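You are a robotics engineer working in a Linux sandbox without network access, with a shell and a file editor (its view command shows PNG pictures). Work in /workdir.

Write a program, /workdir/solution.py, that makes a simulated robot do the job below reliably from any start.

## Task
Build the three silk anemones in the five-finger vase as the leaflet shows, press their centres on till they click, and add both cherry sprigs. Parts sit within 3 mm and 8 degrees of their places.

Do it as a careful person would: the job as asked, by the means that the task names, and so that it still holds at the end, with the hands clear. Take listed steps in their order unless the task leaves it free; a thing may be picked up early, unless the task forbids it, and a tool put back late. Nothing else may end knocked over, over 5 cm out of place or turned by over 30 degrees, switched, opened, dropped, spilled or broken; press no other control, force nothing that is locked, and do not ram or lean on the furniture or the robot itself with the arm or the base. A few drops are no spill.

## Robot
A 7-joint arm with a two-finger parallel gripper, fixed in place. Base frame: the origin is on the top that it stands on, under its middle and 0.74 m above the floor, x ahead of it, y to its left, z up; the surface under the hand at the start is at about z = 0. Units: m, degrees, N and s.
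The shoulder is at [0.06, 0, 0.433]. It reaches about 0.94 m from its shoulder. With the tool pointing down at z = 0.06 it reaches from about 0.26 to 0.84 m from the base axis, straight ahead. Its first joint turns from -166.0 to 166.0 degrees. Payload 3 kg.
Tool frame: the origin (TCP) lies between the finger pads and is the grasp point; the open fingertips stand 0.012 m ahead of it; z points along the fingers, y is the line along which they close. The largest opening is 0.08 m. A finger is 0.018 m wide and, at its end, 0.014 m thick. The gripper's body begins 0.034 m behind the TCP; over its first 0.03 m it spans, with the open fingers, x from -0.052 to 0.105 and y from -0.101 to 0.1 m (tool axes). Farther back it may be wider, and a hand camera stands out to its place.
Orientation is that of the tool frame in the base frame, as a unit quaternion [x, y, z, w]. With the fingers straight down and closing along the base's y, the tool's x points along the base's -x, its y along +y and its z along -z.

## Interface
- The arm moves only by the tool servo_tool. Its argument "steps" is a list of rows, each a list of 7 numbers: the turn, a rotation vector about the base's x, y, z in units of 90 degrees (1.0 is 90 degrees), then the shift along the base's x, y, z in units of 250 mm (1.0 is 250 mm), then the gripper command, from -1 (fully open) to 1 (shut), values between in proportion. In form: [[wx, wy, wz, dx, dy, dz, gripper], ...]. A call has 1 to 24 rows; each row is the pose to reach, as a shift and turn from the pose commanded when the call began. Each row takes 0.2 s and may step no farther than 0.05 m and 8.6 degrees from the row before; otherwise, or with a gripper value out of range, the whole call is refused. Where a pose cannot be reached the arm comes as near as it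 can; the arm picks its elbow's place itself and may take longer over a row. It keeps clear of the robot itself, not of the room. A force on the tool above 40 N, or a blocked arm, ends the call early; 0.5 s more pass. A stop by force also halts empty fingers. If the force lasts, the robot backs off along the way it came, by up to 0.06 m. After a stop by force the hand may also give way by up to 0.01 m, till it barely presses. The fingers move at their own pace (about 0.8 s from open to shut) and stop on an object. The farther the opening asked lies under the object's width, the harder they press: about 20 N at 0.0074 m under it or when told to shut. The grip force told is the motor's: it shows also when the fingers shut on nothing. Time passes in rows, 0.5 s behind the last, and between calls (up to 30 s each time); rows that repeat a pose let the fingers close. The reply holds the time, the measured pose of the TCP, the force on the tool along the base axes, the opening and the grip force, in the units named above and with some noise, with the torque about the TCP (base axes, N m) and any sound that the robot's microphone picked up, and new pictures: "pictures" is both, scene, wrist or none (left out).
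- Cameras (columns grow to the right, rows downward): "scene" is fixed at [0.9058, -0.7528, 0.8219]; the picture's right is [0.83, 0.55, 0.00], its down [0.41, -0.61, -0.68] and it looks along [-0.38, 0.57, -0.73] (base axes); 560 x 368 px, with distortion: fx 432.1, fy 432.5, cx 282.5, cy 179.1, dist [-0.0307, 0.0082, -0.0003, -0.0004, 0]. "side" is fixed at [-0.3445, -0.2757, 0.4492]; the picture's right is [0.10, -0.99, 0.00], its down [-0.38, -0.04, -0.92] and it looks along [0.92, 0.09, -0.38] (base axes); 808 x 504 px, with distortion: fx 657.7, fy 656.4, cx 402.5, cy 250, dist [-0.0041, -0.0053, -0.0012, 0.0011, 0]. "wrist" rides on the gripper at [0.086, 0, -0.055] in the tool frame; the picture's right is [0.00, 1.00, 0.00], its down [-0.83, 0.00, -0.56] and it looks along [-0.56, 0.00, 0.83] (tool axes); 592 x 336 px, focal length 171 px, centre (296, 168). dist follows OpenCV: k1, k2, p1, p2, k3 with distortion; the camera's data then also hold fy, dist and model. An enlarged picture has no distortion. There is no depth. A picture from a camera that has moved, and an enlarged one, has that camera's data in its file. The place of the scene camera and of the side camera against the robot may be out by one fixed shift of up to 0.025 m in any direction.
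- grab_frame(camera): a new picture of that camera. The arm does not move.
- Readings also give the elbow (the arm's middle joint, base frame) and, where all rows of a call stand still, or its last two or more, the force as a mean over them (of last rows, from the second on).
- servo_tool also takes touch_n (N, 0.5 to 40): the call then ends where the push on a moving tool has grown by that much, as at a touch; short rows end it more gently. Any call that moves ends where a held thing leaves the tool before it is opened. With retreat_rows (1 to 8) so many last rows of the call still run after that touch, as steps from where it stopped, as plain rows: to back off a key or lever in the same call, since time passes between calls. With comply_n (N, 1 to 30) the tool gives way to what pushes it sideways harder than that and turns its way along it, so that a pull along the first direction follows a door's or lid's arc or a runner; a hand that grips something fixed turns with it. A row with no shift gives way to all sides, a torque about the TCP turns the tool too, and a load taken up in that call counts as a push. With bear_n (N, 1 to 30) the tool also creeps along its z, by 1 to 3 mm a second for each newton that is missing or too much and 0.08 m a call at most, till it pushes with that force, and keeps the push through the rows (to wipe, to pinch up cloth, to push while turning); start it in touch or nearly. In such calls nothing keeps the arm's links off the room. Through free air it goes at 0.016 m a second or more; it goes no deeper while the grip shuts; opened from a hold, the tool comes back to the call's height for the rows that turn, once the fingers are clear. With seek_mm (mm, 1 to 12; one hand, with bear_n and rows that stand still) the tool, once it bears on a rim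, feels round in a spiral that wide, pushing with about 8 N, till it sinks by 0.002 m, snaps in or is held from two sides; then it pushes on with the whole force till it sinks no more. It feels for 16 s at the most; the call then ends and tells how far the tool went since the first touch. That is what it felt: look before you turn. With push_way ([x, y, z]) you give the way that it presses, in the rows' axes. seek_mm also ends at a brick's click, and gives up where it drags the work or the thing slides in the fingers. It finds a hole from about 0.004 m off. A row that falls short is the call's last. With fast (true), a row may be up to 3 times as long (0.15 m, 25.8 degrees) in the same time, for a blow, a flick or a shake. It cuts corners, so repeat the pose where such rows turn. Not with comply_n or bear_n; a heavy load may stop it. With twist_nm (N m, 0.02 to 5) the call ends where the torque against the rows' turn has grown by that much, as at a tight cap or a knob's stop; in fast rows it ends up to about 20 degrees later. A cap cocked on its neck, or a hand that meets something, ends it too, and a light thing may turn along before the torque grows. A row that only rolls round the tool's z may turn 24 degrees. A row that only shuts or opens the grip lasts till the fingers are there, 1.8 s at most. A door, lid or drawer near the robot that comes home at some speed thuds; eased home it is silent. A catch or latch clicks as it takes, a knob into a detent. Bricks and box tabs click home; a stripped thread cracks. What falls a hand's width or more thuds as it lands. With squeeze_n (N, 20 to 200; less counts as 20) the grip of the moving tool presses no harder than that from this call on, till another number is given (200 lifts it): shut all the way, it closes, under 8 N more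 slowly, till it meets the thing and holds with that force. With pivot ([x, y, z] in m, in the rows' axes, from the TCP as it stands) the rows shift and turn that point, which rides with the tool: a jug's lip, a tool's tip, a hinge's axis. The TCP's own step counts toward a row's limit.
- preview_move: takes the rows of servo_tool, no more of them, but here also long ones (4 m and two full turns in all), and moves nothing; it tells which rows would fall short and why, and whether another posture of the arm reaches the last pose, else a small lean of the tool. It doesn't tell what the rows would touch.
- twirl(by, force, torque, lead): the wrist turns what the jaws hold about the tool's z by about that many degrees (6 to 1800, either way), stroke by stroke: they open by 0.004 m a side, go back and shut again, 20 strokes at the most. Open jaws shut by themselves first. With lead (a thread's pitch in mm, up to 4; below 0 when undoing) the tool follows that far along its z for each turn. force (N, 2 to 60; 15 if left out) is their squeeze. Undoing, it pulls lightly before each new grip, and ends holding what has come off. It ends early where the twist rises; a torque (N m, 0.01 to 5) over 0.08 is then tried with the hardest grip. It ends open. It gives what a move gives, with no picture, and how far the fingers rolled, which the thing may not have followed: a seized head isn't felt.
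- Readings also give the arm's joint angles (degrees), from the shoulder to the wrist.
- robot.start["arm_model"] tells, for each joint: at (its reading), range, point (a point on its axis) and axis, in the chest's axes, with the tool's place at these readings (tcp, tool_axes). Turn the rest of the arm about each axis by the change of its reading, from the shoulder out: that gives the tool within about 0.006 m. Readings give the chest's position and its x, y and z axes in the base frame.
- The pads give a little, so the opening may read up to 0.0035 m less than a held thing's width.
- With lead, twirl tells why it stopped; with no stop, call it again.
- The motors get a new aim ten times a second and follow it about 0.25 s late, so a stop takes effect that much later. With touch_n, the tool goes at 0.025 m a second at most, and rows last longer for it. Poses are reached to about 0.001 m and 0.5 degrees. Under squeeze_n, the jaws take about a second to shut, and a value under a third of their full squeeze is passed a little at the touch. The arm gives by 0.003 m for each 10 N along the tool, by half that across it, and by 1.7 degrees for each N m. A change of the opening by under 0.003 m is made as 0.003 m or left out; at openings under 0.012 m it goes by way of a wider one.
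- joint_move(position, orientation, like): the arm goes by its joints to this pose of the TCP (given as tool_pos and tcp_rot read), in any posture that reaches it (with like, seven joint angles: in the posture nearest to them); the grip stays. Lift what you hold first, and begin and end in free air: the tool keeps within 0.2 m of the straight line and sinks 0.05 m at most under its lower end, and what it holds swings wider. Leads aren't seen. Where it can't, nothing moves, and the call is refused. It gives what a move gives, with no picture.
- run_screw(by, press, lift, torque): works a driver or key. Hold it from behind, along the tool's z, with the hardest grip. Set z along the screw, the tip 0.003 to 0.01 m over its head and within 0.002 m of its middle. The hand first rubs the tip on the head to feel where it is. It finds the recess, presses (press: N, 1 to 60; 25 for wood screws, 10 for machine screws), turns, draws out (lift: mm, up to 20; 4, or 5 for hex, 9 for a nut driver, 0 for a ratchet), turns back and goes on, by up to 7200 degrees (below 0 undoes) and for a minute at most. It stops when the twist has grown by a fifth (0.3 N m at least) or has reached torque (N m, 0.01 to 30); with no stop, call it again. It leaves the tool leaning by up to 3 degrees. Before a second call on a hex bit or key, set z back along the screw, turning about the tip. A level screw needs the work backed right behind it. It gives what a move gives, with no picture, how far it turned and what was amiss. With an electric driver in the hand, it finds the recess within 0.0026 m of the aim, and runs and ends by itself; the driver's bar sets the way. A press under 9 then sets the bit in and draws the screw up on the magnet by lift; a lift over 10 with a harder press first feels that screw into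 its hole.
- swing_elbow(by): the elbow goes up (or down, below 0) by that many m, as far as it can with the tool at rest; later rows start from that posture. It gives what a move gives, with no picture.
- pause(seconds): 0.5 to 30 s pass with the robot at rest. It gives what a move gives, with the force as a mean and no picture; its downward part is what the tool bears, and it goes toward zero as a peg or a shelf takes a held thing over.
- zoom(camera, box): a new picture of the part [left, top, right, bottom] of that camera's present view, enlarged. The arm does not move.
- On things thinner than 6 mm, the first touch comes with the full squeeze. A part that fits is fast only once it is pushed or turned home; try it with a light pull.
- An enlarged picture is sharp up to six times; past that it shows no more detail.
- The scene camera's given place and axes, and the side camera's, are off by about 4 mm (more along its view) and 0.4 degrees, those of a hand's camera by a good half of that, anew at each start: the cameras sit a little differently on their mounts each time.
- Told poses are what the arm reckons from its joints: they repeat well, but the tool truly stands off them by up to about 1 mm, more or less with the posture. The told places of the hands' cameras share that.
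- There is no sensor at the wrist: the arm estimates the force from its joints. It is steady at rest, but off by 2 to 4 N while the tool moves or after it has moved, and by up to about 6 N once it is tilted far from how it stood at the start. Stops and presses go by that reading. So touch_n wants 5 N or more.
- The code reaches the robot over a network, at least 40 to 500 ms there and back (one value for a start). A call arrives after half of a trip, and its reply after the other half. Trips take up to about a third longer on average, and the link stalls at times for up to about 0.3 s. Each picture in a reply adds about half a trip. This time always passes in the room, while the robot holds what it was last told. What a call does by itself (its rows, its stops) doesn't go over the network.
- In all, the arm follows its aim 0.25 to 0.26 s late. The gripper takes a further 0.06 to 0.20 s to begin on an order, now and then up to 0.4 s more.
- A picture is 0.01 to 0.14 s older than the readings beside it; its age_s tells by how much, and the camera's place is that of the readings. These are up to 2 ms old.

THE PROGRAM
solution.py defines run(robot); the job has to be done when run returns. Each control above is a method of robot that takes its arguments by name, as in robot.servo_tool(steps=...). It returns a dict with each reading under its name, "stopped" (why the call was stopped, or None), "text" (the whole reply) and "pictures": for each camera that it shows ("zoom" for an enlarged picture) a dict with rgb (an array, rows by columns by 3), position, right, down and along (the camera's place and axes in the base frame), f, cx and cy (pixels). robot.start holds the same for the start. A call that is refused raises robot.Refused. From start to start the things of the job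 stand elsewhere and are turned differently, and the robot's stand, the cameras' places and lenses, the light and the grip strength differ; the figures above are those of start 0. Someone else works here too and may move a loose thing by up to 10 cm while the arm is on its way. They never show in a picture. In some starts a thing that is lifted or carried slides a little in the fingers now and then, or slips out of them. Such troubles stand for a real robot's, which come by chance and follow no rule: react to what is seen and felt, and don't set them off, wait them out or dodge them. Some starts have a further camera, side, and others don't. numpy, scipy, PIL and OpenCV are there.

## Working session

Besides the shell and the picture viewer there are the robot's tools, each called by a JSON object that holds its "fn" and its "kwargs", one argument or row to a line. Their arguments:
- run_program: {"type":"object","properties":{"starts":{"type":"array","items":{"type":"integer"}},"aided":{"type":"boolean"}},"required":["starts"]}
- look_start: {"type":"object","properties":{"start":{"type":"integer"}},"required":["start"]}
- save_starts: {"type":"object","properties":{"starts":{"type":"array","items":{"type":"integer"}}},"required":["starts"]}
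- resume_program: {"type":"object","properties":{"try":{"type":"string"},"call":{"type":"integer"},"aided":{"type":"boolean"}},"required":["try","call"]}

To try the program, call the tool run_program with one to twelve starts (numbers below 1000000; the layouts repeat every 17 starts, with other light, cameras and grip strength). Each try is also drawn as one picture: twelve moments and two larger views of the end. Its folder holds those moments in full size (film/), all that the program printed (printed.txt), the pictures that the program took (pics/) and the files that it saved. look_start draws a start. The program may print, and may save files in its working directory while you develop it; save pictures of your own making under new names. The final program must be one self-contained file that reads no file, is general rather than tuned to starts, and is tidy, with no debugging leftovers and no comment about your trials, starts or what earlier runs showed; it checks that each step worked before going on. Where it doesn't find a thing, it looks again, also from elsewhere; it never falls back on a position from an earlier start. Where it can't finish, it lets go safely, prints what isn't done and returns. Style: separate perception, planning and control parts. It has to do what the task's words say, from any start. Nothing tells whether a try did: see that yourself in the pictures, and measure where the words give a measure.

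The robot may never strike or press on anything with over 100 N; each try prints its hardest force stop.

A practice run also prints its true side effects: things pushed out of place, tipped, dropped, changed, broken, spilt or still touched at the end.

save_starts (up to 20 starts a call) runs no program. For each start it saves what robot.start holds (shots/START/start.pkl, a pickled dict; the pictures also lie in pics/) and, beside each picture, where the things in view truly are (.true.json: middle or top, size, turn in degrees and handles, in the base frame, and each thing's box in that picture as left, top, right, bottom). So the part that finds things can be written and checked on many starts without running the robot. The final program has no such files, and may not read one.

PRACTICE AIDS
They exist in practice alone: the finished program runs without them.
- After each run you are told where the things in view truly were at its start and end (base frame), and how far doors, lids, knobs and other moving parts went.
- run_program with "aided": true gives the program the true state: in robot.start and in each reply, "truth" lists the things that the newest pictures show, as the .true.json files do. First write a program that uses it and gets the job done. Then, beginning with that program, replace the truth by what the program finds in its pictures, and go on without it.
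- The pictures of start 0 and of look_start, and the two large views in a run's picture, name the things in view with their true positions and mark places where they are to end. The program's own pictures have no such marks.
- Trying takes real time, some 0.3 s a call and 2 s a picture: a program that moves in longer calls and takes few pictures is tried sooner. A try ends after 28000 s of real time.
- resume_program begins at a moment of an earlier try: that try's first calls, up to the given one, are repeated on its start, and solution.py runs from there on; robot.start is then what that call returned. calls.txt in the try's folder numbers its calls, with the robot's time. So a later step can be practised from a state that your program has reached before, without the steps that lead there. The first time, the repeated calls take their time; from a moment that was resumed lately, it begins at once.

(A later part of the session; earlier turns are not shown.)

```bash
cd /workdir; ls; wc -l dev/src/*.py; cat dev/src/15_things.py; cat dev/src/34_plans.py
```

```text
dev
pics
runs
shots
solution.py
start0
    12 dev/src/00_head.py
   113 dev/src/10_geometry.py
   188 dev/src/15_things.py
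   129 dev/src/20_pictures.py
   229 dev/src/22_survey.py
   249 dev/src/24_fit.py
   344 dev/src/26_parts.py
   405 dev/src/30_kinematics.py
   236 dev/src/34_plans.py
   140 dev/src/40_control.py
    64 dev/src/42_mover.py
   212 dev/src/46_lookout.py
   327 dev/src/50_task.py
  2648 total

# ======================================================================================
# The things of the job: their shapes, and what is known of where they are
# ======================================================================================

def balls(points, radius):
    points = np.reshape(points, (-1, 3))
    return np.column_stack([points, np.broadcast_to(radius, len(points))])


@dataclass(frozen=True, eq=False)
class Kind:
    """A round part; its outline is a list of (height, radius) from the foot up."""
    name: str
    outline: tuple
    hold: float              # the height on it to which the fingertips reach when it stands
    waist: float             # the height at which it is taken when it has fallen over
    widths: tuple            # the least and the most that the grip reads on it
    pitches: tuple           # the tool's pitches against its axis at which it can be seen and placed
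    rise: float = 0.0        # the height of its hub, on which the next part rests
    play: float = 0.0        # how far it sits above the hub under it

    @property
    def height(self):
        return self.outline[-1][0]

    @property
    def radius(self):
        return max(radius for _, radius in self.outline)

    def radius_at(self, height):
        return np.interp(height, *np.transpose(self.outline))

    @cached_property
    def spheres(self):
        """Spheres that cover the part as it stands at the origin."""
        found = []
        for height in np.linspace(0.001, self.height - 0.001, int(self.height / 0.004) + 2):
            radius = self.radius_at(height)
            if radius < 0.005:
                found.append(balls(UP * height, radius))
            else:
                found.append(balls(circle(UP * height, UP, radius - 0.001, int(radius / 0.0008)), 0.0015))
                found.append(balls(UP * height, min(radius, 0.008, self.height - height)))
        return np.vstack(found)


PIN_LENGTH, PIN_RADIUS, COLLAR_RADIUS, SHAFT_RADIUS = 0.0263, 0.0028, 0.0068, 0.0035


def stem_kind(name, length):
    seat = length - PIN_LENGTH
    outline = ((0, SHAFT_RADIUS), (seat - 0.0084, SHAFT_RADIUS), (seat - 0.0024, COLLAR_RADIUS), (seat, COLLAR_RADIUS),
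               (seat + 1e-5, PIN_RADIUS), (length - 0.003, PIN_RADIUS), (length, 0.00135))
    return Kind(name, outline, hold=seat + 0.002, waist=length - 0.05, widths=(0.001, 0.012), pitches=(-95, 95))


LONG_STEM, SHORT_STEM = stem_kind("long stem", 0.154), stem_kind("short stem", 0.118)
SPRIG = Kind("sprig", ((0, SHAFT_RADIUS), (0.066, SHAFT_RADIUS), (0.07, 0.0095), (0.114, 0.0095)),
             hold=0.099, waist=0.092, widths=(0.004, 0.023), pitches=(-30, 95))
CALYX = Kind("calyx", ((0, 0.009), (0.0025, 0.013), (0.01, 0.0137)),
             hold=0.002, waist=0.008, widths=(0.018, 0.031), pitches=(-60, 25), rise=0.01)
LARGE_RING = Kind("large ring", ((0, 0.013), (0.006, 0.022), (0.013, 0.028), (0.018, 0.03)),
                  hold=0.005, waist=0.015, widths=(0.045, 0.064), pitches=(-60, 14), rise=0.0036, play=0.0004)
SMALL_RING = Kind("small ring", ((0, 0.012), (0.006, 0.018), (0.012, 0.0215), (0.016, 0.0225)),
                  hold=0.0095, waist=0.013, widths=(0.033, 0.049), pitches=(-60, 12), rise=0.0036, play=0.0003)
CENTRE = Kind("centre", ((0, 0.0084), (0.0135, 0.0085), (0.0165, 0.0074), (0.018, 0.0062), (0.019, 0.0046),
                         (0.0203, 0.0024)),
              hold=0.009, waist=0.01, widths=(0.011, 0.021), pitches=(-60, 30), rise=0.02, play=0.001)
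HUB_RADIUS, HOLE_RADIUS, COUNTERSINK = 0.0105, 0.0032, 0.0014
BEADS_HEIGHT, BEADS_RADIUS = 0.0125, 0.00975
STEMS, RINGS = (LONG_STEM, SHORT_STEM), (LARGE_RING, SMALL_RING)
RODS = STEMS + (SPRIG,)


@dataclass(eq=False)
class Part:
    kind: Kind
    colour: str
    spot: Spot
    sunk: float = 0.0        # how much of its foot is hidden in the rack or the vase

    def __str__(self):
        return f"{self.colour} {self.kind.name}" if self.kind in RINGS else self.kind.name

    @property
    def middle(self):
        return self.spot.at(self.kind.height / 2)

    def spheres(self):
        local = self.kind.spheres
        return balls(self.spot.foot + local[:, :3] @ frame_about(self.spot.axis).T, local[:, 3])


@dataclass
class Fixture:
    """Something that stands on the table: its middle there and the heading of its long side."""
    middle: np.ndarray
    yaw: float

    @property
    def along(self):
        return heading(self.yaw)

    @property
    def across(self):
        return heading(self.yaw + np.pi / 2)

    def place(self, local):
        return self.middle + np.asarray(local) @ np.stack([self.along, self.across, UP])

    def local(self, points):
        return (points - self.middle) @ np.stack([self.along, self.across, UP], 1)

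    def apart(self, other):
        """How far the ends of the two lie apart, either way round."""
        ends = np.array([(-0.1, 0, 0), (0.1, 0, 0)])
        return min(np.linalg.norm(self.place(ends) - other.place(way), axis=1).max() for way in (ends, -ends))

    def spheres(self):
        local = self.shape()
        return balls(self.place(local[:, :3]), local[:, 3])


class Table(Fixture):
    HALF = np.array([0.6, 0.35])

    def room(self, points):
        """Distance from the nearest edge, below 0 off the table."""
        return (self.HALF - np.abs(self.local(points)[..., :2])).min(-1)

    def share(self, along, across):
        """The place at these shares of the way from the middle to the edges."""
        return self.place([*(self.HALF * [along, across]), 0.0])

    def grid(self, cell):
        corners = np.array([self.share(along, across)[:2] for along in (1, -1) for across in (1, -1)])
        return Grid(corners.min(0), corners.max(0), cell)


class Vase(Fixture):
    SIZE = (0.22, 0.076)
    MOUTHS = np.array([(-0.0839, 0, 0.07605), (-0.0418, 0, 0.0769), (0, 0, 0.0772),
                       (0.0418, 0, 0.0769), (0.0839, 0, 0.07605)])
    LEANS = np.radians([-15.2, -7.5, 0.0, 7.5, 15.2])
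    RIM_RADIUS, FUNNEL_RADIUS, BORE_RADIUS, FUNNEL_DEPTH = 0.0115, 0.0066, 0.00407, 0.0026
    DEPTH = 0.0283

    def mouth(self, tube):
        lean = self.LEANS[tube]
        return Spot(self.place(self.MOUTHS[tube]), self.along * np.sin(lean) + UP * np.cos(lean))

    @classmethod
    def shape(cls):
        found = [balls(segment([-0.06, 0, 0.02], [0.06, 0, 0.02], 0.012), 0.039),
                 balls([(-0.082, 0, 0.024), (0.082, 0, 0.024)], 0.031)]
        for tube in range(5):
            mouth = cls(np.zeros(3), 0.0).mouth(tube)
            found += [balls(mouth.at(np.array([-0.012, -0.02, -0.028])), 0.0125),
                      balls(circle(mouth.at(-0.002), mouth.axis, 0.01, 12), 0.0025)]
        return np.vstack(found)


class Rack(Fixture):
    SIZE, HEIGHT, DEPTH, BORE_RADIUS = (0.222, 0.044), 0.024, 0.018, 0.0042
    HOLES = np.arange(-2, 3) * 0.044

    def hole(self, index):
        return Spot(self.place([self.HOLES[index], 0, self.HEIGHT - self.DEPTH]), UP)

    @classmethod
    def shape(cls):
        length, width = np.subtract(cls.SIZE, 0.008)
        top = sheet(np.array([-length / 2, -width / 2, cls.HEIGHT - 0.004]), [length, 0, 0], [0, width, 0], 0.009)
        return np.vstack([balls(top, 0.006), balls(segment([-0.09, 0, 0.003], [0.09, 0, 0.003], 0.012), 0.023)])


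class Leaflet(Fixture):
    """Its middle is that of the front edge; it leans back towards across."""
    WIDTH, DEPTH, TOP = 0.422, 0.19, np.array([0.0, 0.151, 0.265])

    @classmethod
    def shape(cls):
        left, width = np.array([0.008 - cls.WIDTH / 2, 0.01, -0.005]), [cls.WIDTH - 0.016, 0, 0]
        back = left + [0, cls.DEPTH - 0.02, 0]
        return np.vstack([balls(sheet(left, width, cls.TOP, 0.02), 0.016),
                          balls(sheet(back, width, left + cls.TOP - back, 0.03), 0.02),
                          balls(sheet(left, width, back - left, 0.025), 0.016)])


# ======================================================================================
# Planning: views, grasps and placings
# ======================================================================================

YAWS = np.radians(np.arange(0.0, 360.0, 10.0))
HOVER = 0.045


@dataclass
class Plan:
    """A pose in free air with its posture, and the pose that the hand goes on to from there."""
    cost: float
    q: np.ndarray
    ready: Pose
    work: Pose


@dataclass
class Grasp:
    """Where a part will lie in tool axes, and the tool's rotations that take it so."""
    held: Spot
    turns: np.ndarray


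def pose_holding(held, target, near):
    """The tool's pose that puts a spot given in tool axes on the target, turned least from near."""
    axis = near @ held.axis
    R = turn(unit(np.cross(axis, target.axis)) * np.radians(angle_between(axis, target.axis))) @ near
    return Pose(target.foot - R @ held.foot, R)


def up_in_tool(pitch):
    return UP @ tool_rotation(0.0, pitch)


def pitch_of(held):
    """The tool's pitch at which the held part stands upright."""
    return np.degrees(np.arctan2(-held.axis[0], -held.axis[2]))


def pad_stretch(pitch, height):
    """The two ends of the pads' stretch that lies this high over their lowest corner, in tool axes."""
    pad = sheet(np.array([-0.009, 0, -0.009]), [0.018, 0, 0], [0, 0, 0.021], 0.0005)
    above = pad @ up_in_tool(pitch)
    stretch = pad[np.abs(above - above.min() - height) < 0.0004]
    return stretch[[stretch[:, 0].argmin(), stretch[:, 0].argmax()]]


def grasps_of(part):
    """The ways to take a part that stands upright, lies on its side or is upside down."""
    kind, spot = part.kind, part.spot
    if spot.axis[2] > 0.5:
        return [Grasp(Spot(-up_in_tool(pitch) * (kind.hold + 0.012 * np.cos(np.radians(pitch))
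                                                 + 0.009 * abs(np.sin(np.radians(pitch)))), up_in_tool(pitch)),
                      tool_rotation(YAWS, pitch, spot.axis))
                for pitch in (0, -10, 10, -20, 20, -30, -40, -44, -48) + (30, 40) * (kind in RODS)]
    if spot.axis[2] < -0.5:
        ways = [(pitch, tool_rotation(YAWS, pitch, -spot.axis)) for pitch in (-45, -35, 0)]
    else:
        yaw = np.arctan2(spot.axis[1], spot.axis[0])
        ways = [(pitch, tool_rotation([yaw + side], pitch)) for pitch in (-45, -30, -15, 0, 20) for side in (0, np.pi)]
    height = np.clip(spot.at(kind.waist)[2] - 0.001, 0.002, 0.009)
    return [Grasp(Spot(pad_stretch(pitch, height).mean(0) - spot.axis @ turns[0] * kind.waist, spot.axis @ turns[0]),
                  turns) for pitch, turns in ways]


def edge_grasps_of(part):
    """Ways to take a standing part with the very edges of the pads; only good for moving it on the table."""
    kind, found = part.kind, []
    if part.spot.axis[2] > 0.9:
        for beyond, pitch in product((-0.002, 0.12 * kind.radius, 0.25 * kind.radius), (0, -20, 20, -35, -48, -54)):
            ends, up = pad_stretch(pitch, 0.005), up_in_tool(pitch)
            found += [Grasp(Spot(end + unit(end - other) * beyond - up * kind.waist, up), tool_rotation(YAWS, pitch))
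                      for end, other in (ends, ends[::-1])]
    return found


def release_pitch(kind, held):
    """The tool's pitch for leaving a part on the table: a rod lying, the rest so that they end upright."""
    pitch = pitch_of(held)
    if kind in RODS:
        return np.clip(pitch - np.copysign(90, pitch), -45, 25)
    return 45 if pitch > 55 else np.clip(pitch, -45, 25)


def open_width(kind):
    return min(0.08, max(0.024, kind.widths[1] + 0.012))


def least_depth(kind):
    """How far the part's foot has to be under its entry before it may be let go."""
    return 0.012 if kind in RODS else 0.0038 if kind is CENTRE else 0.006


def repeats(turns, failed):
    """How many of the failed rotations each of these is like; endless for one that has failed twice."""
    likeness_ = np.einsum("aij,bij->ab", turns, np.reshape(failed, (-1, 3, 3)))
    return np.where((likeness_ > 2.96).sum(1) < 2, (likeness_ > 2.4).sum(1), np.inf)


def crowding(gap, roomy):
    return np.maximum(0, 1 - gap / roomy) ** 2


class Planner:
    """Chooses among the ways to hold the hand: in reach, clear of things, with a free view."""

    def __init__(self, kinematics, mount):
        self.kin, self.mount = kinematics, mount

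    def _best(self, space, ready, work, costs, opening, near):
        best = None
        for i in np.argsort(costs):
            if not np.isfinite(costs[i]) or (best and costs[i] >= best.cost - 0.05):
                break
            poses = [Pose(pose.p[i], pose.R[i]) for pose in (ready, work) if pose]
            posture = space.posture(poses, opening, near)
            if posture and (best is None or costs[i] + posture[0] < best.cost):
                best = Plan(costs[i] + posture[0], posture[1], poses[0], poses[-1])
        return best

    def _sight(self, space, poses, target):
        return space.sight_gap(poses.p + poses.R @ self.mount.p, target)

    def overhead(self, space, under, target, outward, near, opening, load):
        """The camera high over a place, or as near it as the arm reaches well, aimed at the target
        with the picture's long side along outward."""
        rel = (under - self.kin.shoulder) * [1, 1, 0]
        aside = rel - outward * (rel @ outward)
        rel = aside + outward * max(rel @ outward, np.sqrt(max(0.3 ** 2 - aside @ aside, 0)))
        under = self.kin.shoulder * [1, 1, 0] + unit(rel) * min(np.linalg.norm(rel), 0.6)
        yaw = np.arctan2(outward[1], outward[0]) + np.radians([90, -90, 90, -90])
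        eyes = under + np.outer([0.47, 0.47, 0.52, 0.52], UP)
        sight = target - eyes
        R = tool_rotation(yaw, np.degrees(np.arctan2(np.sum(sight * heading(yaw), 1), -sight[:, 2])) - 20)
        poses = Pose(eyes - R @ self.mount.p, R)
        costs = np.where(space.hand_gap(poses, opening, load) > 0.02, 0.0, np.inf)
        return self._best(space, poses, None, costs, opening, near)

    def view(self, space, target, distance, yaws, slants, near, opening, load, costs):
        """A pose that shows the target from one of these yaws, each at its cost, and slants (degrees from upright)."""
        aheads = (35, 25, 45)     # of the line of sight, against the tool's axis
        yaw, slant, ahead = (a.ravel() for a in np.meshgrid(yaws, slants, aheads, indexing="ij"))
        R = tool_rotation(yaw, slant - ahead)
        eyes = target + distance * (UP * np.cos(np.radians(slant))[:, None]
                                    - heading(yaw) * np.sin(np.radians(slant))[:, None])
        poses = Pose(eyes - R @ self.mount.p, R)
        sight = np.array([space.sight_gap(eye[None], eye + 0.8 * (target - eye))[0] for eye in eyes])
        costs = (np.repeat(costs, len(slants) * len(aheads)) + 2 * crowding(sight, 0.02)
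                 + 0.01 * (np.abs(slant - slants[0]) + np.abs(ahead - aheads[0])))
        return self._best(space, poses, None, np.where(space.hand_gap(poses, opening, load) > 0.02, costs, np.inf),
                          opening, near)

    def grasp(self, space, part, grasp, near, failed=()):
        """The hand over the part and round it; the space holds everything but the part."""
        kind, spot, R = part.kind, part.spot, grasp.turns
        work = Pose(spot.foot - R @ grasp.held.foot, R)
        back = np.broadcast_to(spot.axis, work.p.shape) if part.sunk else unit(UP - R[:, :, 2])
        ready, opening = work.shifted(back * HOVER), open_width(kind)
        gaps = np.min([space.hand_gap(work.shifted(back * HOVER * share), opening, low_pads=True)
                       for share in (0, 0.5, 1)], 0)
        seen = spot.at(0.05 if kind is SPRIG else kind.height - 0.006) + UP * 0.004
        costs = 3 * crowding(gaps, 0.02) + 2 * repeats(R, failed) + sum(
            2 * crowding(self._sight(space, poses, seen), 0.012) for poses in (ready, work))
        return self._best(space, ready, work, np.where(gaps > 0.003, costs, np.inf), opening, near)

    def _waiting(self, kind, held):
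        """Where the entry lies in tool axes while the part waits, so that the camera looks down on it
        past the part."""
        eye = self.mount.p - held.foot
        height = eye @ held.axis
        out = np.linalg.norm(eye - height * held.axis)
        wait = max(0.018 if kind in RODS else 0.025, 0.75 * out - height)
        aside = 0.0
        for above, radius in ((0, 0.008),) if kind in RODS else kind.outline:
            share = (above + wait) / (height + wait)
            if share < 0.8:
                aside = max(aside, (radius + 0.007 - out * share) / (1 - share))
        return held.foot - held.axis * wait + unit(eye - height * held.axis) * aside, wait

    def placing(self, space, kind, held, entry, depths, near, failed, squeeze):
        """The held part near an entry (a pin's tip or a tube's mouth), and as deep as it may go.

        Depths are those of its foot under the entry: the least at which it may be let go, and where
        it sits home. The fingers may come closer to things than they should by squeeze.
        """
        R = frame_about(entry.axis) @ turn(YAWS[:, None] * UP) @ frame_about(held.axis).T
        level, (waiting, wait) = Pose(entry.foot - R @ held.foot, R), self._waiting(kind, held)
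        ready, width, load = Pose(entry.foot - R @ waiting, R), open_width(kind), Load(kind, held)
        gaps = np.min([space.hand_gap(poses, width, load) for poses in (ready, level.shifted(entry.axis * wait))]
                      + [space.hand_gap(level.shifted(-entry.axis * deep), width) + squeeze
                         for deep in (-wait / 2, depths[0])], 0)
        depth, goes = np.full(len(YAWS), depths[0]), gaps > 0.001
        for deeper in np.linspace(*depths, 5)[1:]:
            goes &= space.hand_gap(level.shifted(-entry.axis * deeper), width) > 0.005
            depth[goes] = deeper
        costs = (3 * crowding(gaps, 0.015) + (depths[1] - depth) * 20
                 + 3 * crowding(self._sight(space, ready, entry.at(0.004)), 0.008)
                 + crowding(self._sight(space, level, entry.at(0.004)), 0.008) + 3 * repeats(R, failed))
        work = level.shifted(-entry.axis * depth[:, None])
        return self._best(space, ready, work, np.where(gaps > 0.001, costs, np.inf), width, near)

    def pressing(self, space, top, near):
        """The shut fingertips over a top, and on it."""
        for pitch in (0, -10, 10, -20, -30):
            R = tool_rotation(YAWS, pitch, top.axis)
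            work = Pose(top.at(-0.009) + R[:, :, 2] * -0.021, R)
            ready = work.shifted(top.axis * 0.04)
            gaps = np.minimum(space.hand_gap(ready, 0.0), space.hand_gap(work, 0.0))
            costs = 3 * crowding(gaps, 0.015) + 3 * crowding(self._sight(space, ready, top.at(0.004)), 0.008)
            plan = self._best(space, ready, work, np.where(gaps > 0.002, costs, np.inf), 0.0, near)
            if plan:
                return plan
        return None

    def setting_down(self, space, table, kind, held, near):
        """The held part over a free place well inside the table, and as low there as the hand goes."""
        pitch, here = release_pitch(kind, held), self.kin.forward(near).p
        up, load = up_in_tool(pitch), Load(kind, held)
        height = max(0.001 - (load.points @ up).min(), 0.002 - (hand_boxes(0.0)[:, CORNERS, np.arange(3)] @ up).min())
        places = table.grid(0.03).points().reshape(-1, 3)
        reach = np.linalg.norm((places - self.kin.shoulder)[:, :2], axis=1)
        free = (cdist(places, space.spheres[:, :3]) - space.spheres[:, 3]).min(1)
        costs = (4 * crowding(free, 0.13) + 6 * crowding(table.room(places), 0.22) + ((reach - 0.52) / 0.2) ** 2
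                 + np.linalg.norm(places - here, axis=1))
        R = tool_rotation(YAWS, pitch)
        for place in places[np.argsort(costs)[:12]]:
            work = Pose(np.tile(place + UP * height, (len(YAWS), 1)), R)
            gaps = space.hand_gap(work.shifted(UP * 0.015), open_width(kind), load)
            plan = self._best(space, work.shifted(UP * HOVER), work,
                              np.where(gaps > 0.012, crowding(gaps, 0.02), np.inf), open_width(kind), near)
            if plan:
                return plan
        return None
```

```bash
cd /workdir; cat dev/src/50_task.py; cat dev/exp.py; cat dev/shim.py
```

```text
# ======================================================================================
# The job
# ======================================================================================

@dataclass(frozen=True)
class Step:
    tube: int
    kind: Kind
    colour: str

    def __str__(self):
        return f"{Part(self.kind, self.colour, None)} for tube {self.tube + 1}"


FLOWERS = {0: "red", 4: "blue", 2: "white"}    # tube and colour; the tall middle one is dressed last
STEPS = ([Step(2, LONG_STEM, "green"), Step(0, SHORT_STEM, "green"), Step(4, SHORT_STEM, "green")]
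         + [Step(tube, kind, colour or petals)
            for kind, colour in ((CALYX, "green"), (LARGE_RING, None), (SMALL_RING, None), (CENTRE, "dark"))
            for tube, petals in FLOWERS.items()]
         + [Step(1, SPRIG, "pink"), Step(3, SPRIG, "pink")])


class Job:
    ATTEMPTS = 12

    def __init__(self, robot):
        self.first_pictures = [Picture(data) for data in robot.start["pictures"].values()]
        self.scene = Scene()
        self.mover = Mover(robot, self.scene)
        self.arm, self.planner, self.lookout = self.mover.arm, self.mover.planner, Lookout(self.mover)
        self.todo = list(STEPS)
        self.failed_grasps, self.failed_placings = [], []    # the tool's rotations that didn't work in this step

    # ---- picking up ----

    def restock(self, kind, colour, near=None):
        """Find the parts of this sort that are still needed but not known."""
        needed = sum(step.kind is kind and step.colour == colour and not self.placed(step) for step in self.todo)
        for _ in range(needed):
            if len(self.scene.stock(kind, colour)) >= needed or not self.lookout.find(kind, colour, near):
                break

    def plan_grasp(self, part, grasp):
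        return self.planner.grasp(self.mover.space([part]), part, grasp, self.arm.q, self.failed_grasps)

    def choose(self, step, parts):
        """The part, its spot in the hand and the plan that serve best for both taking and placing."""
        best, placings = (np.inf, None, None, None), {}
        for part, grasp in sorted(((part, grasp) for part in parts for grasp in grasps_of(part)),
                                  key=lambda option: abs(pitch_of(option[1].held))):
            pitch = round(pitch_of(grasp.held))
            cost = abs(pitch) * 0.05
            if cost >= best[0] or not step.kind.pitches[0] <= pitch <= step.kind.pitches[1]:
                continue
            if pitch not in placings:
                placings[pitch] = self.plan_placing(step.tube, step.kind, grasp.held)
            cost += placings[pitch].cost if placings[pitch] else np.inf
            plan = cost < best[0] and self.plan_grasp(part, grasp)
            if plan and cost + plan.cost < best[0]:
                best = (cost + plan.cost, part, grasp.held, plan)
        return best[1:]

    def pick(self, part, held, plan):
        arm, mover, kind = self.arm, self.mover, part.kind
        self.failed_grasps.append(plan.work.R)
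        arm.grip(open_width(kind))
        mover.travel(plan)
        self.lookout.measure(part, 0.012)
        back = plan.ready.p - plan.work.p
        grasp = pose_holding(held, part.spot, plan.work.R)
        arm.line(grasp.shifted(back * 0.6), rest=0)
        try:
            if not arm.line(grasp, touch_n=8):
                raise Missing(part, part.middle) if arm.touched else Trouble(f"the arm doesn't reach the {part}")
            self.lookout.measure(part, 0.004)
            arm.settle(pose_holding(held, part.spot, plan.work.R))
            arm.grip(0.0)
            if not kind.widths[0] < arm.opening < kind.widths[1]:
                arm.grip(open_width(kind))
                raise Missing(part, part.middle)
            mover.part, mover.held = part, part.spot.in_tool(arm.pose)
            self.scene.loose.remove(part)
            self.failed_grasps.pop()
        finally:
            arm.line(arm.aim.shifted(back), step=0.01)
        mover.check_hold()

    def set_down(self):
        """Leave the held part on a free place of the table; returns that place."""
        arm, mover, kind = self.arm, self.mover, self.mover.part.kind
        plan = self.planner.setting_down(mover.space(), self.scene.table, kind, mover.held, arm.q)
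        mover.travel(plan)
        arm.line(plan.work, touch_n=6)
        place = mover.held.in_base(arm.pose).at(kind.height / 2)
        mover.let_go()
        arm.line(plan.ready)
        return place

    def shift(self, parts):
        """Move one of the parts to where, or turn it so that, it can be taken better."""
        for part, grasp in ((part, grasp) for ways in (grasps_of, edge_grasps_of)
                            for part in parts for grasp in ways(part)):
            plan = self.plan_grasp(part, grasp)
            if plan:
                self.pick(part, grasp.held, plan)
                return self.restock(part.kind, part.colour, self.set_down())
        raise Trouble(f"the {parts[0]} is out of the hand's reach")

    def clear_tight_places(self):
        """Move away the parts that the growing flowers would shut in."""
        for part in [part for part in self.scene.loose if not part.sunk]:
            later = replace(self.scene, loose=[], stacks=[[] for _ in self.scene.stacks])
            for step in STEPS[:max(i for i, step in enumerate(STEPS) if step.kind is part.kind)]:
                later.stacks[step.tube].append(Part(step.kind, step.colour, later.seat(step.tube, step.kind)))
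            space = Space(self.mover.kin, later.spheres(), later.walls())
            if not any(self.planner.grasp(space, part, grasp, self.arm.q) for grasp in grasps_of(part)):
                try:
                    self.shift([part])
                except Trouble as trouble:
                    self.mend(trouble)

    def take(self, step):
        """Get a part into the hand so that it can be put in place, or at least nearer to that."""
        if not self.scene.stock(step.kind, step.colour):
            self.restock(step.kind, step.colour)
        parts = self.scene.stock(step.kind, step.colour)
        if not parts:
            raise Lost("it isn't to be seen")
        part, held, plan = self.choose(step, parts)
        if plan:
            self.pick(part, held, plan)
        else:
            self.shift(parts)

    # ---- putting in place ----

    def placed(self, step):
        return any(part.kind is step.kind for part in self.scene.stacks[step.tube])

    def plan_placing(self, tube, kind, held, squeeze=0.0):
        scene, entry = self.scene, self.scene.entry(tube)
        home = (entry.foot - scene.seat(tube, kind).foot) @ entry.axis
        return self.planner.placing(self.mover.space(scene.stacks[tube][:1]), kind, held, entry,
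                                    (least_depth(kind), home), self.arm.q, self.failed_placings, squeeze)

    def bring(self, tube):
        """Carry the held part over its place; the depth that it may go to, None if it can't be made out."""
        mover = self.mover
        for _ in range(4):
            plan, entry = self.plan_placing(tube, mover.part.kind, mover.held, 0.003), self.scene.entry(tube)
            if plan is None:
                raise Trouble(f"no way to put the {mover.part} in place")
            depth = (entry.foot - plan.work.to_base(mover.held.foot)) @ entry.axis
            mover.travel(plan)
            moved = self.lookout.measure_held()
            if moved is None or moved < 0.004:
                return None if moved is None else depth
        return None

    def insert(self, tube, entry, depth, wary):
        """Lower the held part into the tube or onto the pin; whether it went far enough.

        When wary, the hand looks at the part on the way and backs out if it has moved in the fingers.
        """
        arm, mover, least = self.arm, self.mover, least_depth(self.mover.part.kind)

        def reached():
            mover.check_hold()
            return (entry.foot - arm.pose.to_base(mover.held.foot)) @ entry.axis

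        def sound():
            return not wary or self.lookout.still_holds(tube, reached())
        level = pose_holding(mover.held, entry, arm.pose.R)
        above = level.shifted(entry.axis * ((arm.pose.p - level.p) @ entry.axis))
        near = level.shifted(entry.axis * 0.003)
        arm.line(above, rest=0)
        if not arm.line(near, step=0.005, touch_n=8):
            if reached() < -0.004 and arm.touched:
                mover.held = Spot(mover.held.at(reached()), mover.held.axis)
        elif arm.settle(near) and sound():
            bottom = arm.aim.shifted(-entry.axis * (0.003 + depth))
            for _ in range(2):
                arm.line(bottom, step=0.004, touch_n=8)
                if not least < reached() < depth - 0.003:
                    break
            _log("DEPTH", mover.part, tube, round(reached() * 1000, 1), round(depth * 1000, 1))
            if reached() > least - 0.0015 and sound():
                return True
        arm.line(above)
        mover.check_hold()
        return False

    def seated(self, step):
        """The step's part as it would sit home."""
        sunk = Vase.DEPTH - Vase.FUNNEL_DEPTH if step.kind in RODS else 0.0
        return Part(step.kind, step.colour, self.scene.seat(step.tube, step.kind), sunk)

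    def release(self, step):
        """Let the part drop home and draw back; False if it has stayed in the fingers."""
        arm, mover, part, held = self.arm, self.mover, self.seated(step), self.mover.held
        mover.let_go()
        arm.line(arm.aim.shifted(part.spot.axis * HOVER), step=0.015)
        if self.lookout.sees_home(step.tube, part):
            self.scene.stacks[step.tube].append(part)
            return True
        arm.grip(0.0)
        if arm.opening < step.kind.widths[0]:
            raise Missing(part, part.spot.foot)
        mover.part, mover.held = part, held
        return False

    def place(self, step):
        unseen = 0
        for attempt in range(6):
            depth = self.bring(step.tube)
            entry = None if depth is None else self.lookout.measure_entry(step.tube)
            if entry and self.insert(step.tube, entry, depth, attempt < 4) and self.release(step):
                return
            self.failed_placings.append(self.arm.pose.R)
            unseen += depth is not None and entry is None
            if unseen == 2:
                raise VaseMoved("the vase isn't where it was")
        raise Trouble(f"the {self.mover.part} doesn't go on")

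    def press(self, tube):
        """Press the centre on till it clicks."""
        arm, stack = self.arm, self.scene.stacks[tube]
        centre, axis = stack[-1], stack[-1].spot.axis
        arm.grip(0.0)
        plan = self.planner.pressing(self.mover.space([stack[0], centre]),
                                     Spot(centre.spot.at(CENTRE.height), axis), arm.q)
        self.mover.travel(plan)
        arm.line(plan.work.shifted(axis * 0.008))
        for force in (12, 16, 20, 25):
            arm.line(plan.work.shifted(-axis * 0.012), step=0.003, touch_n=force)
            _log("PRESS", force, ((arm.pose.p - plan.work.p) @ axis * 1000).round(2))
            if arm.clicked:
                break
        arm.line(plan.ready)
        if not arm.clicked:
            raise Missing(stack.pop(), centre.spot.foot)

    # ---- the order of the work ----

    def mend(self, trouble, step=None):
        """Bring the scene and the hand into a state from which the work can go on."""
        scene, part = self.scene, self.mover.part
        if isinstance(trouble, VaseMoved):
            self.lookout.look_again(doubt_vase=True)
        elif part is not None:
            self.restock(part.kind, part.colour, self.set_down())
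        elif isinstance(trouble, Missing):
            if trouble.part in scene.loose:
                scene.loose.remove(trouble.part)
            elif step and np.linalg.norm((trouble.near - scene.entry(step.tube).foot)[:2]) < 0.06:
                part = self.seated(step)
                scene.stacks[step.tube].append(part)
                if not self.lookout.sees_home(step.tube, part, from_sides=True):
                    scene.stacks[step.tube].pop()
            self.restock(trouble.part.kind, trouble.part.colour, trouble.near)

    def do_step(self, step):
        """Returns None when the step is done, else what kept it from being done."""
        trouble, self.failed_grasps, self.failed_placings, self.arm.clicked = None, [], [], False
        for _ in range(self.ATTEMPTS):
            try:
                if trouble:
                    self.mend(trouble, step)
                    trouble = None
                if not self.placed(step) and self.mover.part is None:
                    self.take(step)
                if self.mover.part is not None:
                    self.place(step)
                if self.placed(step):
                    if step.kind is CENTRE and not self.arm.clicked:
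                        self.press(step.tube)
                    return None
            except Lost as lost:
                return lost
            except Trouble as new:
                trouble = new
        return trouble or Trouble("it can't be taken so that it would go on")

    def empty_hand(self):
        """Put down whatever the hand still holds: on a free place, else gently on what lies under it."""
        arm = self.arm
        try:
            if self.mover.part is not None:
                self.set_down()
        except Trouble:
            if self.mover.part is not None:
                start = arm.aim
                arm.line(start.shifted(UP * (0.02 - start.p[2])), touch_n=6)
                self.mover.let_go()
                arm.line(start)

    def prepare(self):
        self.lookout.survey(self.first_pictures)
        try:
            for step in STEPS:
                self.restock(step.kind, step.colour)
            self.clear_tight_places()
        except Trouble:
            self.empty_hand()

    def run(self):
        try:
            self.prepare()
        except Trouble as trouble:
            return print(f"Nothing is done: {trouble}.")
        spoilt = set()
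        for step in STEPS:
            trouble = "the part under it is lacking" if step.tube in spoilt else self.do_step(step)
            self.todo.remove(step)
            if trouble:
                spoilt.add(step.tube)
                self.empty_hand()
                print(f"Not done: the {step}: {trouble}.")
        self.mover.rise(0.3)
        if not spoilt:
            print("Done: three anemones and two sprigs stand in the vase.")


def run(robot):
    Job(robot).run()

HOLDS, OPEN, ZREST, N = (0.0065, 0.008, 0.009, 0.01, 0.011, 0.012), 0.061, 0.0095, 24
def _exp(robot):
    arm = Arm(_Shim(robot)); R0 = arm.pose.R; rnd = np.random.default_rng(1)
    def where():
        r = robot.zoom(camera="wrist", box=[150, 20, 450, 190])
        return min((np.array(o['centre']) for o in r['truth'] if 'petal' in o['name']), key=lambda c: np.linalg.norm((c - arm.pose.p)[:2]))
    def at(c, yaw, hold, dx=0.0):
        R = turn(UP * np.radians(yaw)) @ R0
        return Pose(c * [1, 1, 0] + UP * (hold + 0.012) + R[:, 0] * dx, R)
    c = where()
    for hold in HOLDS:
        out = []
        for yaw in np.linspace(0, 72, N):
            arm.settle(at(c, -yaw, hold, rnd.normal(0, 0.0004)), tries=1)
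            arm.grip(0.0); w = arm.opening; z = arm.pose.p[2] - 0.012
            arm.ease_open(OPEN); c2 = where(); d = np.linalg.norm(c2 - c) * 1e3
            if d > 3: out.append(f"{yaw:.0f}/{w*1e3:.1f}/{z*1e3:.1f}:{d:.0f}")
            for k in range(6):
                if d < 4: break
                arm.line(arm.aim.shifted(UP * -0.006), step=0.003); arm.grip(0.08); arm.line(arm.aim.shifted(UP * 0.025)); c2 = where()
                if c2[2] < ZREST: arm.line(at(c2, -yaw, 0.03)); arm.grip(OPEN); break
                arm.line(arm.aim.shifted(UP * -0.021)); arm.grip(OPEN); out.append('!')
            c = c2
        _log(hold, *out)
_runjob = _exp


class _Shim:
    """A resumed robot whose start holds a wrist picture."""
    def __init__(s, r):
        s.r, s.start = r, dict(r.start)
        s.start["pictures"] = {c: r.grab_frame(camera=c)["pictures"][c] for c in ("scene", "wrist")}
    def __getattr__(s, n): return getattr(s.r, n)
```

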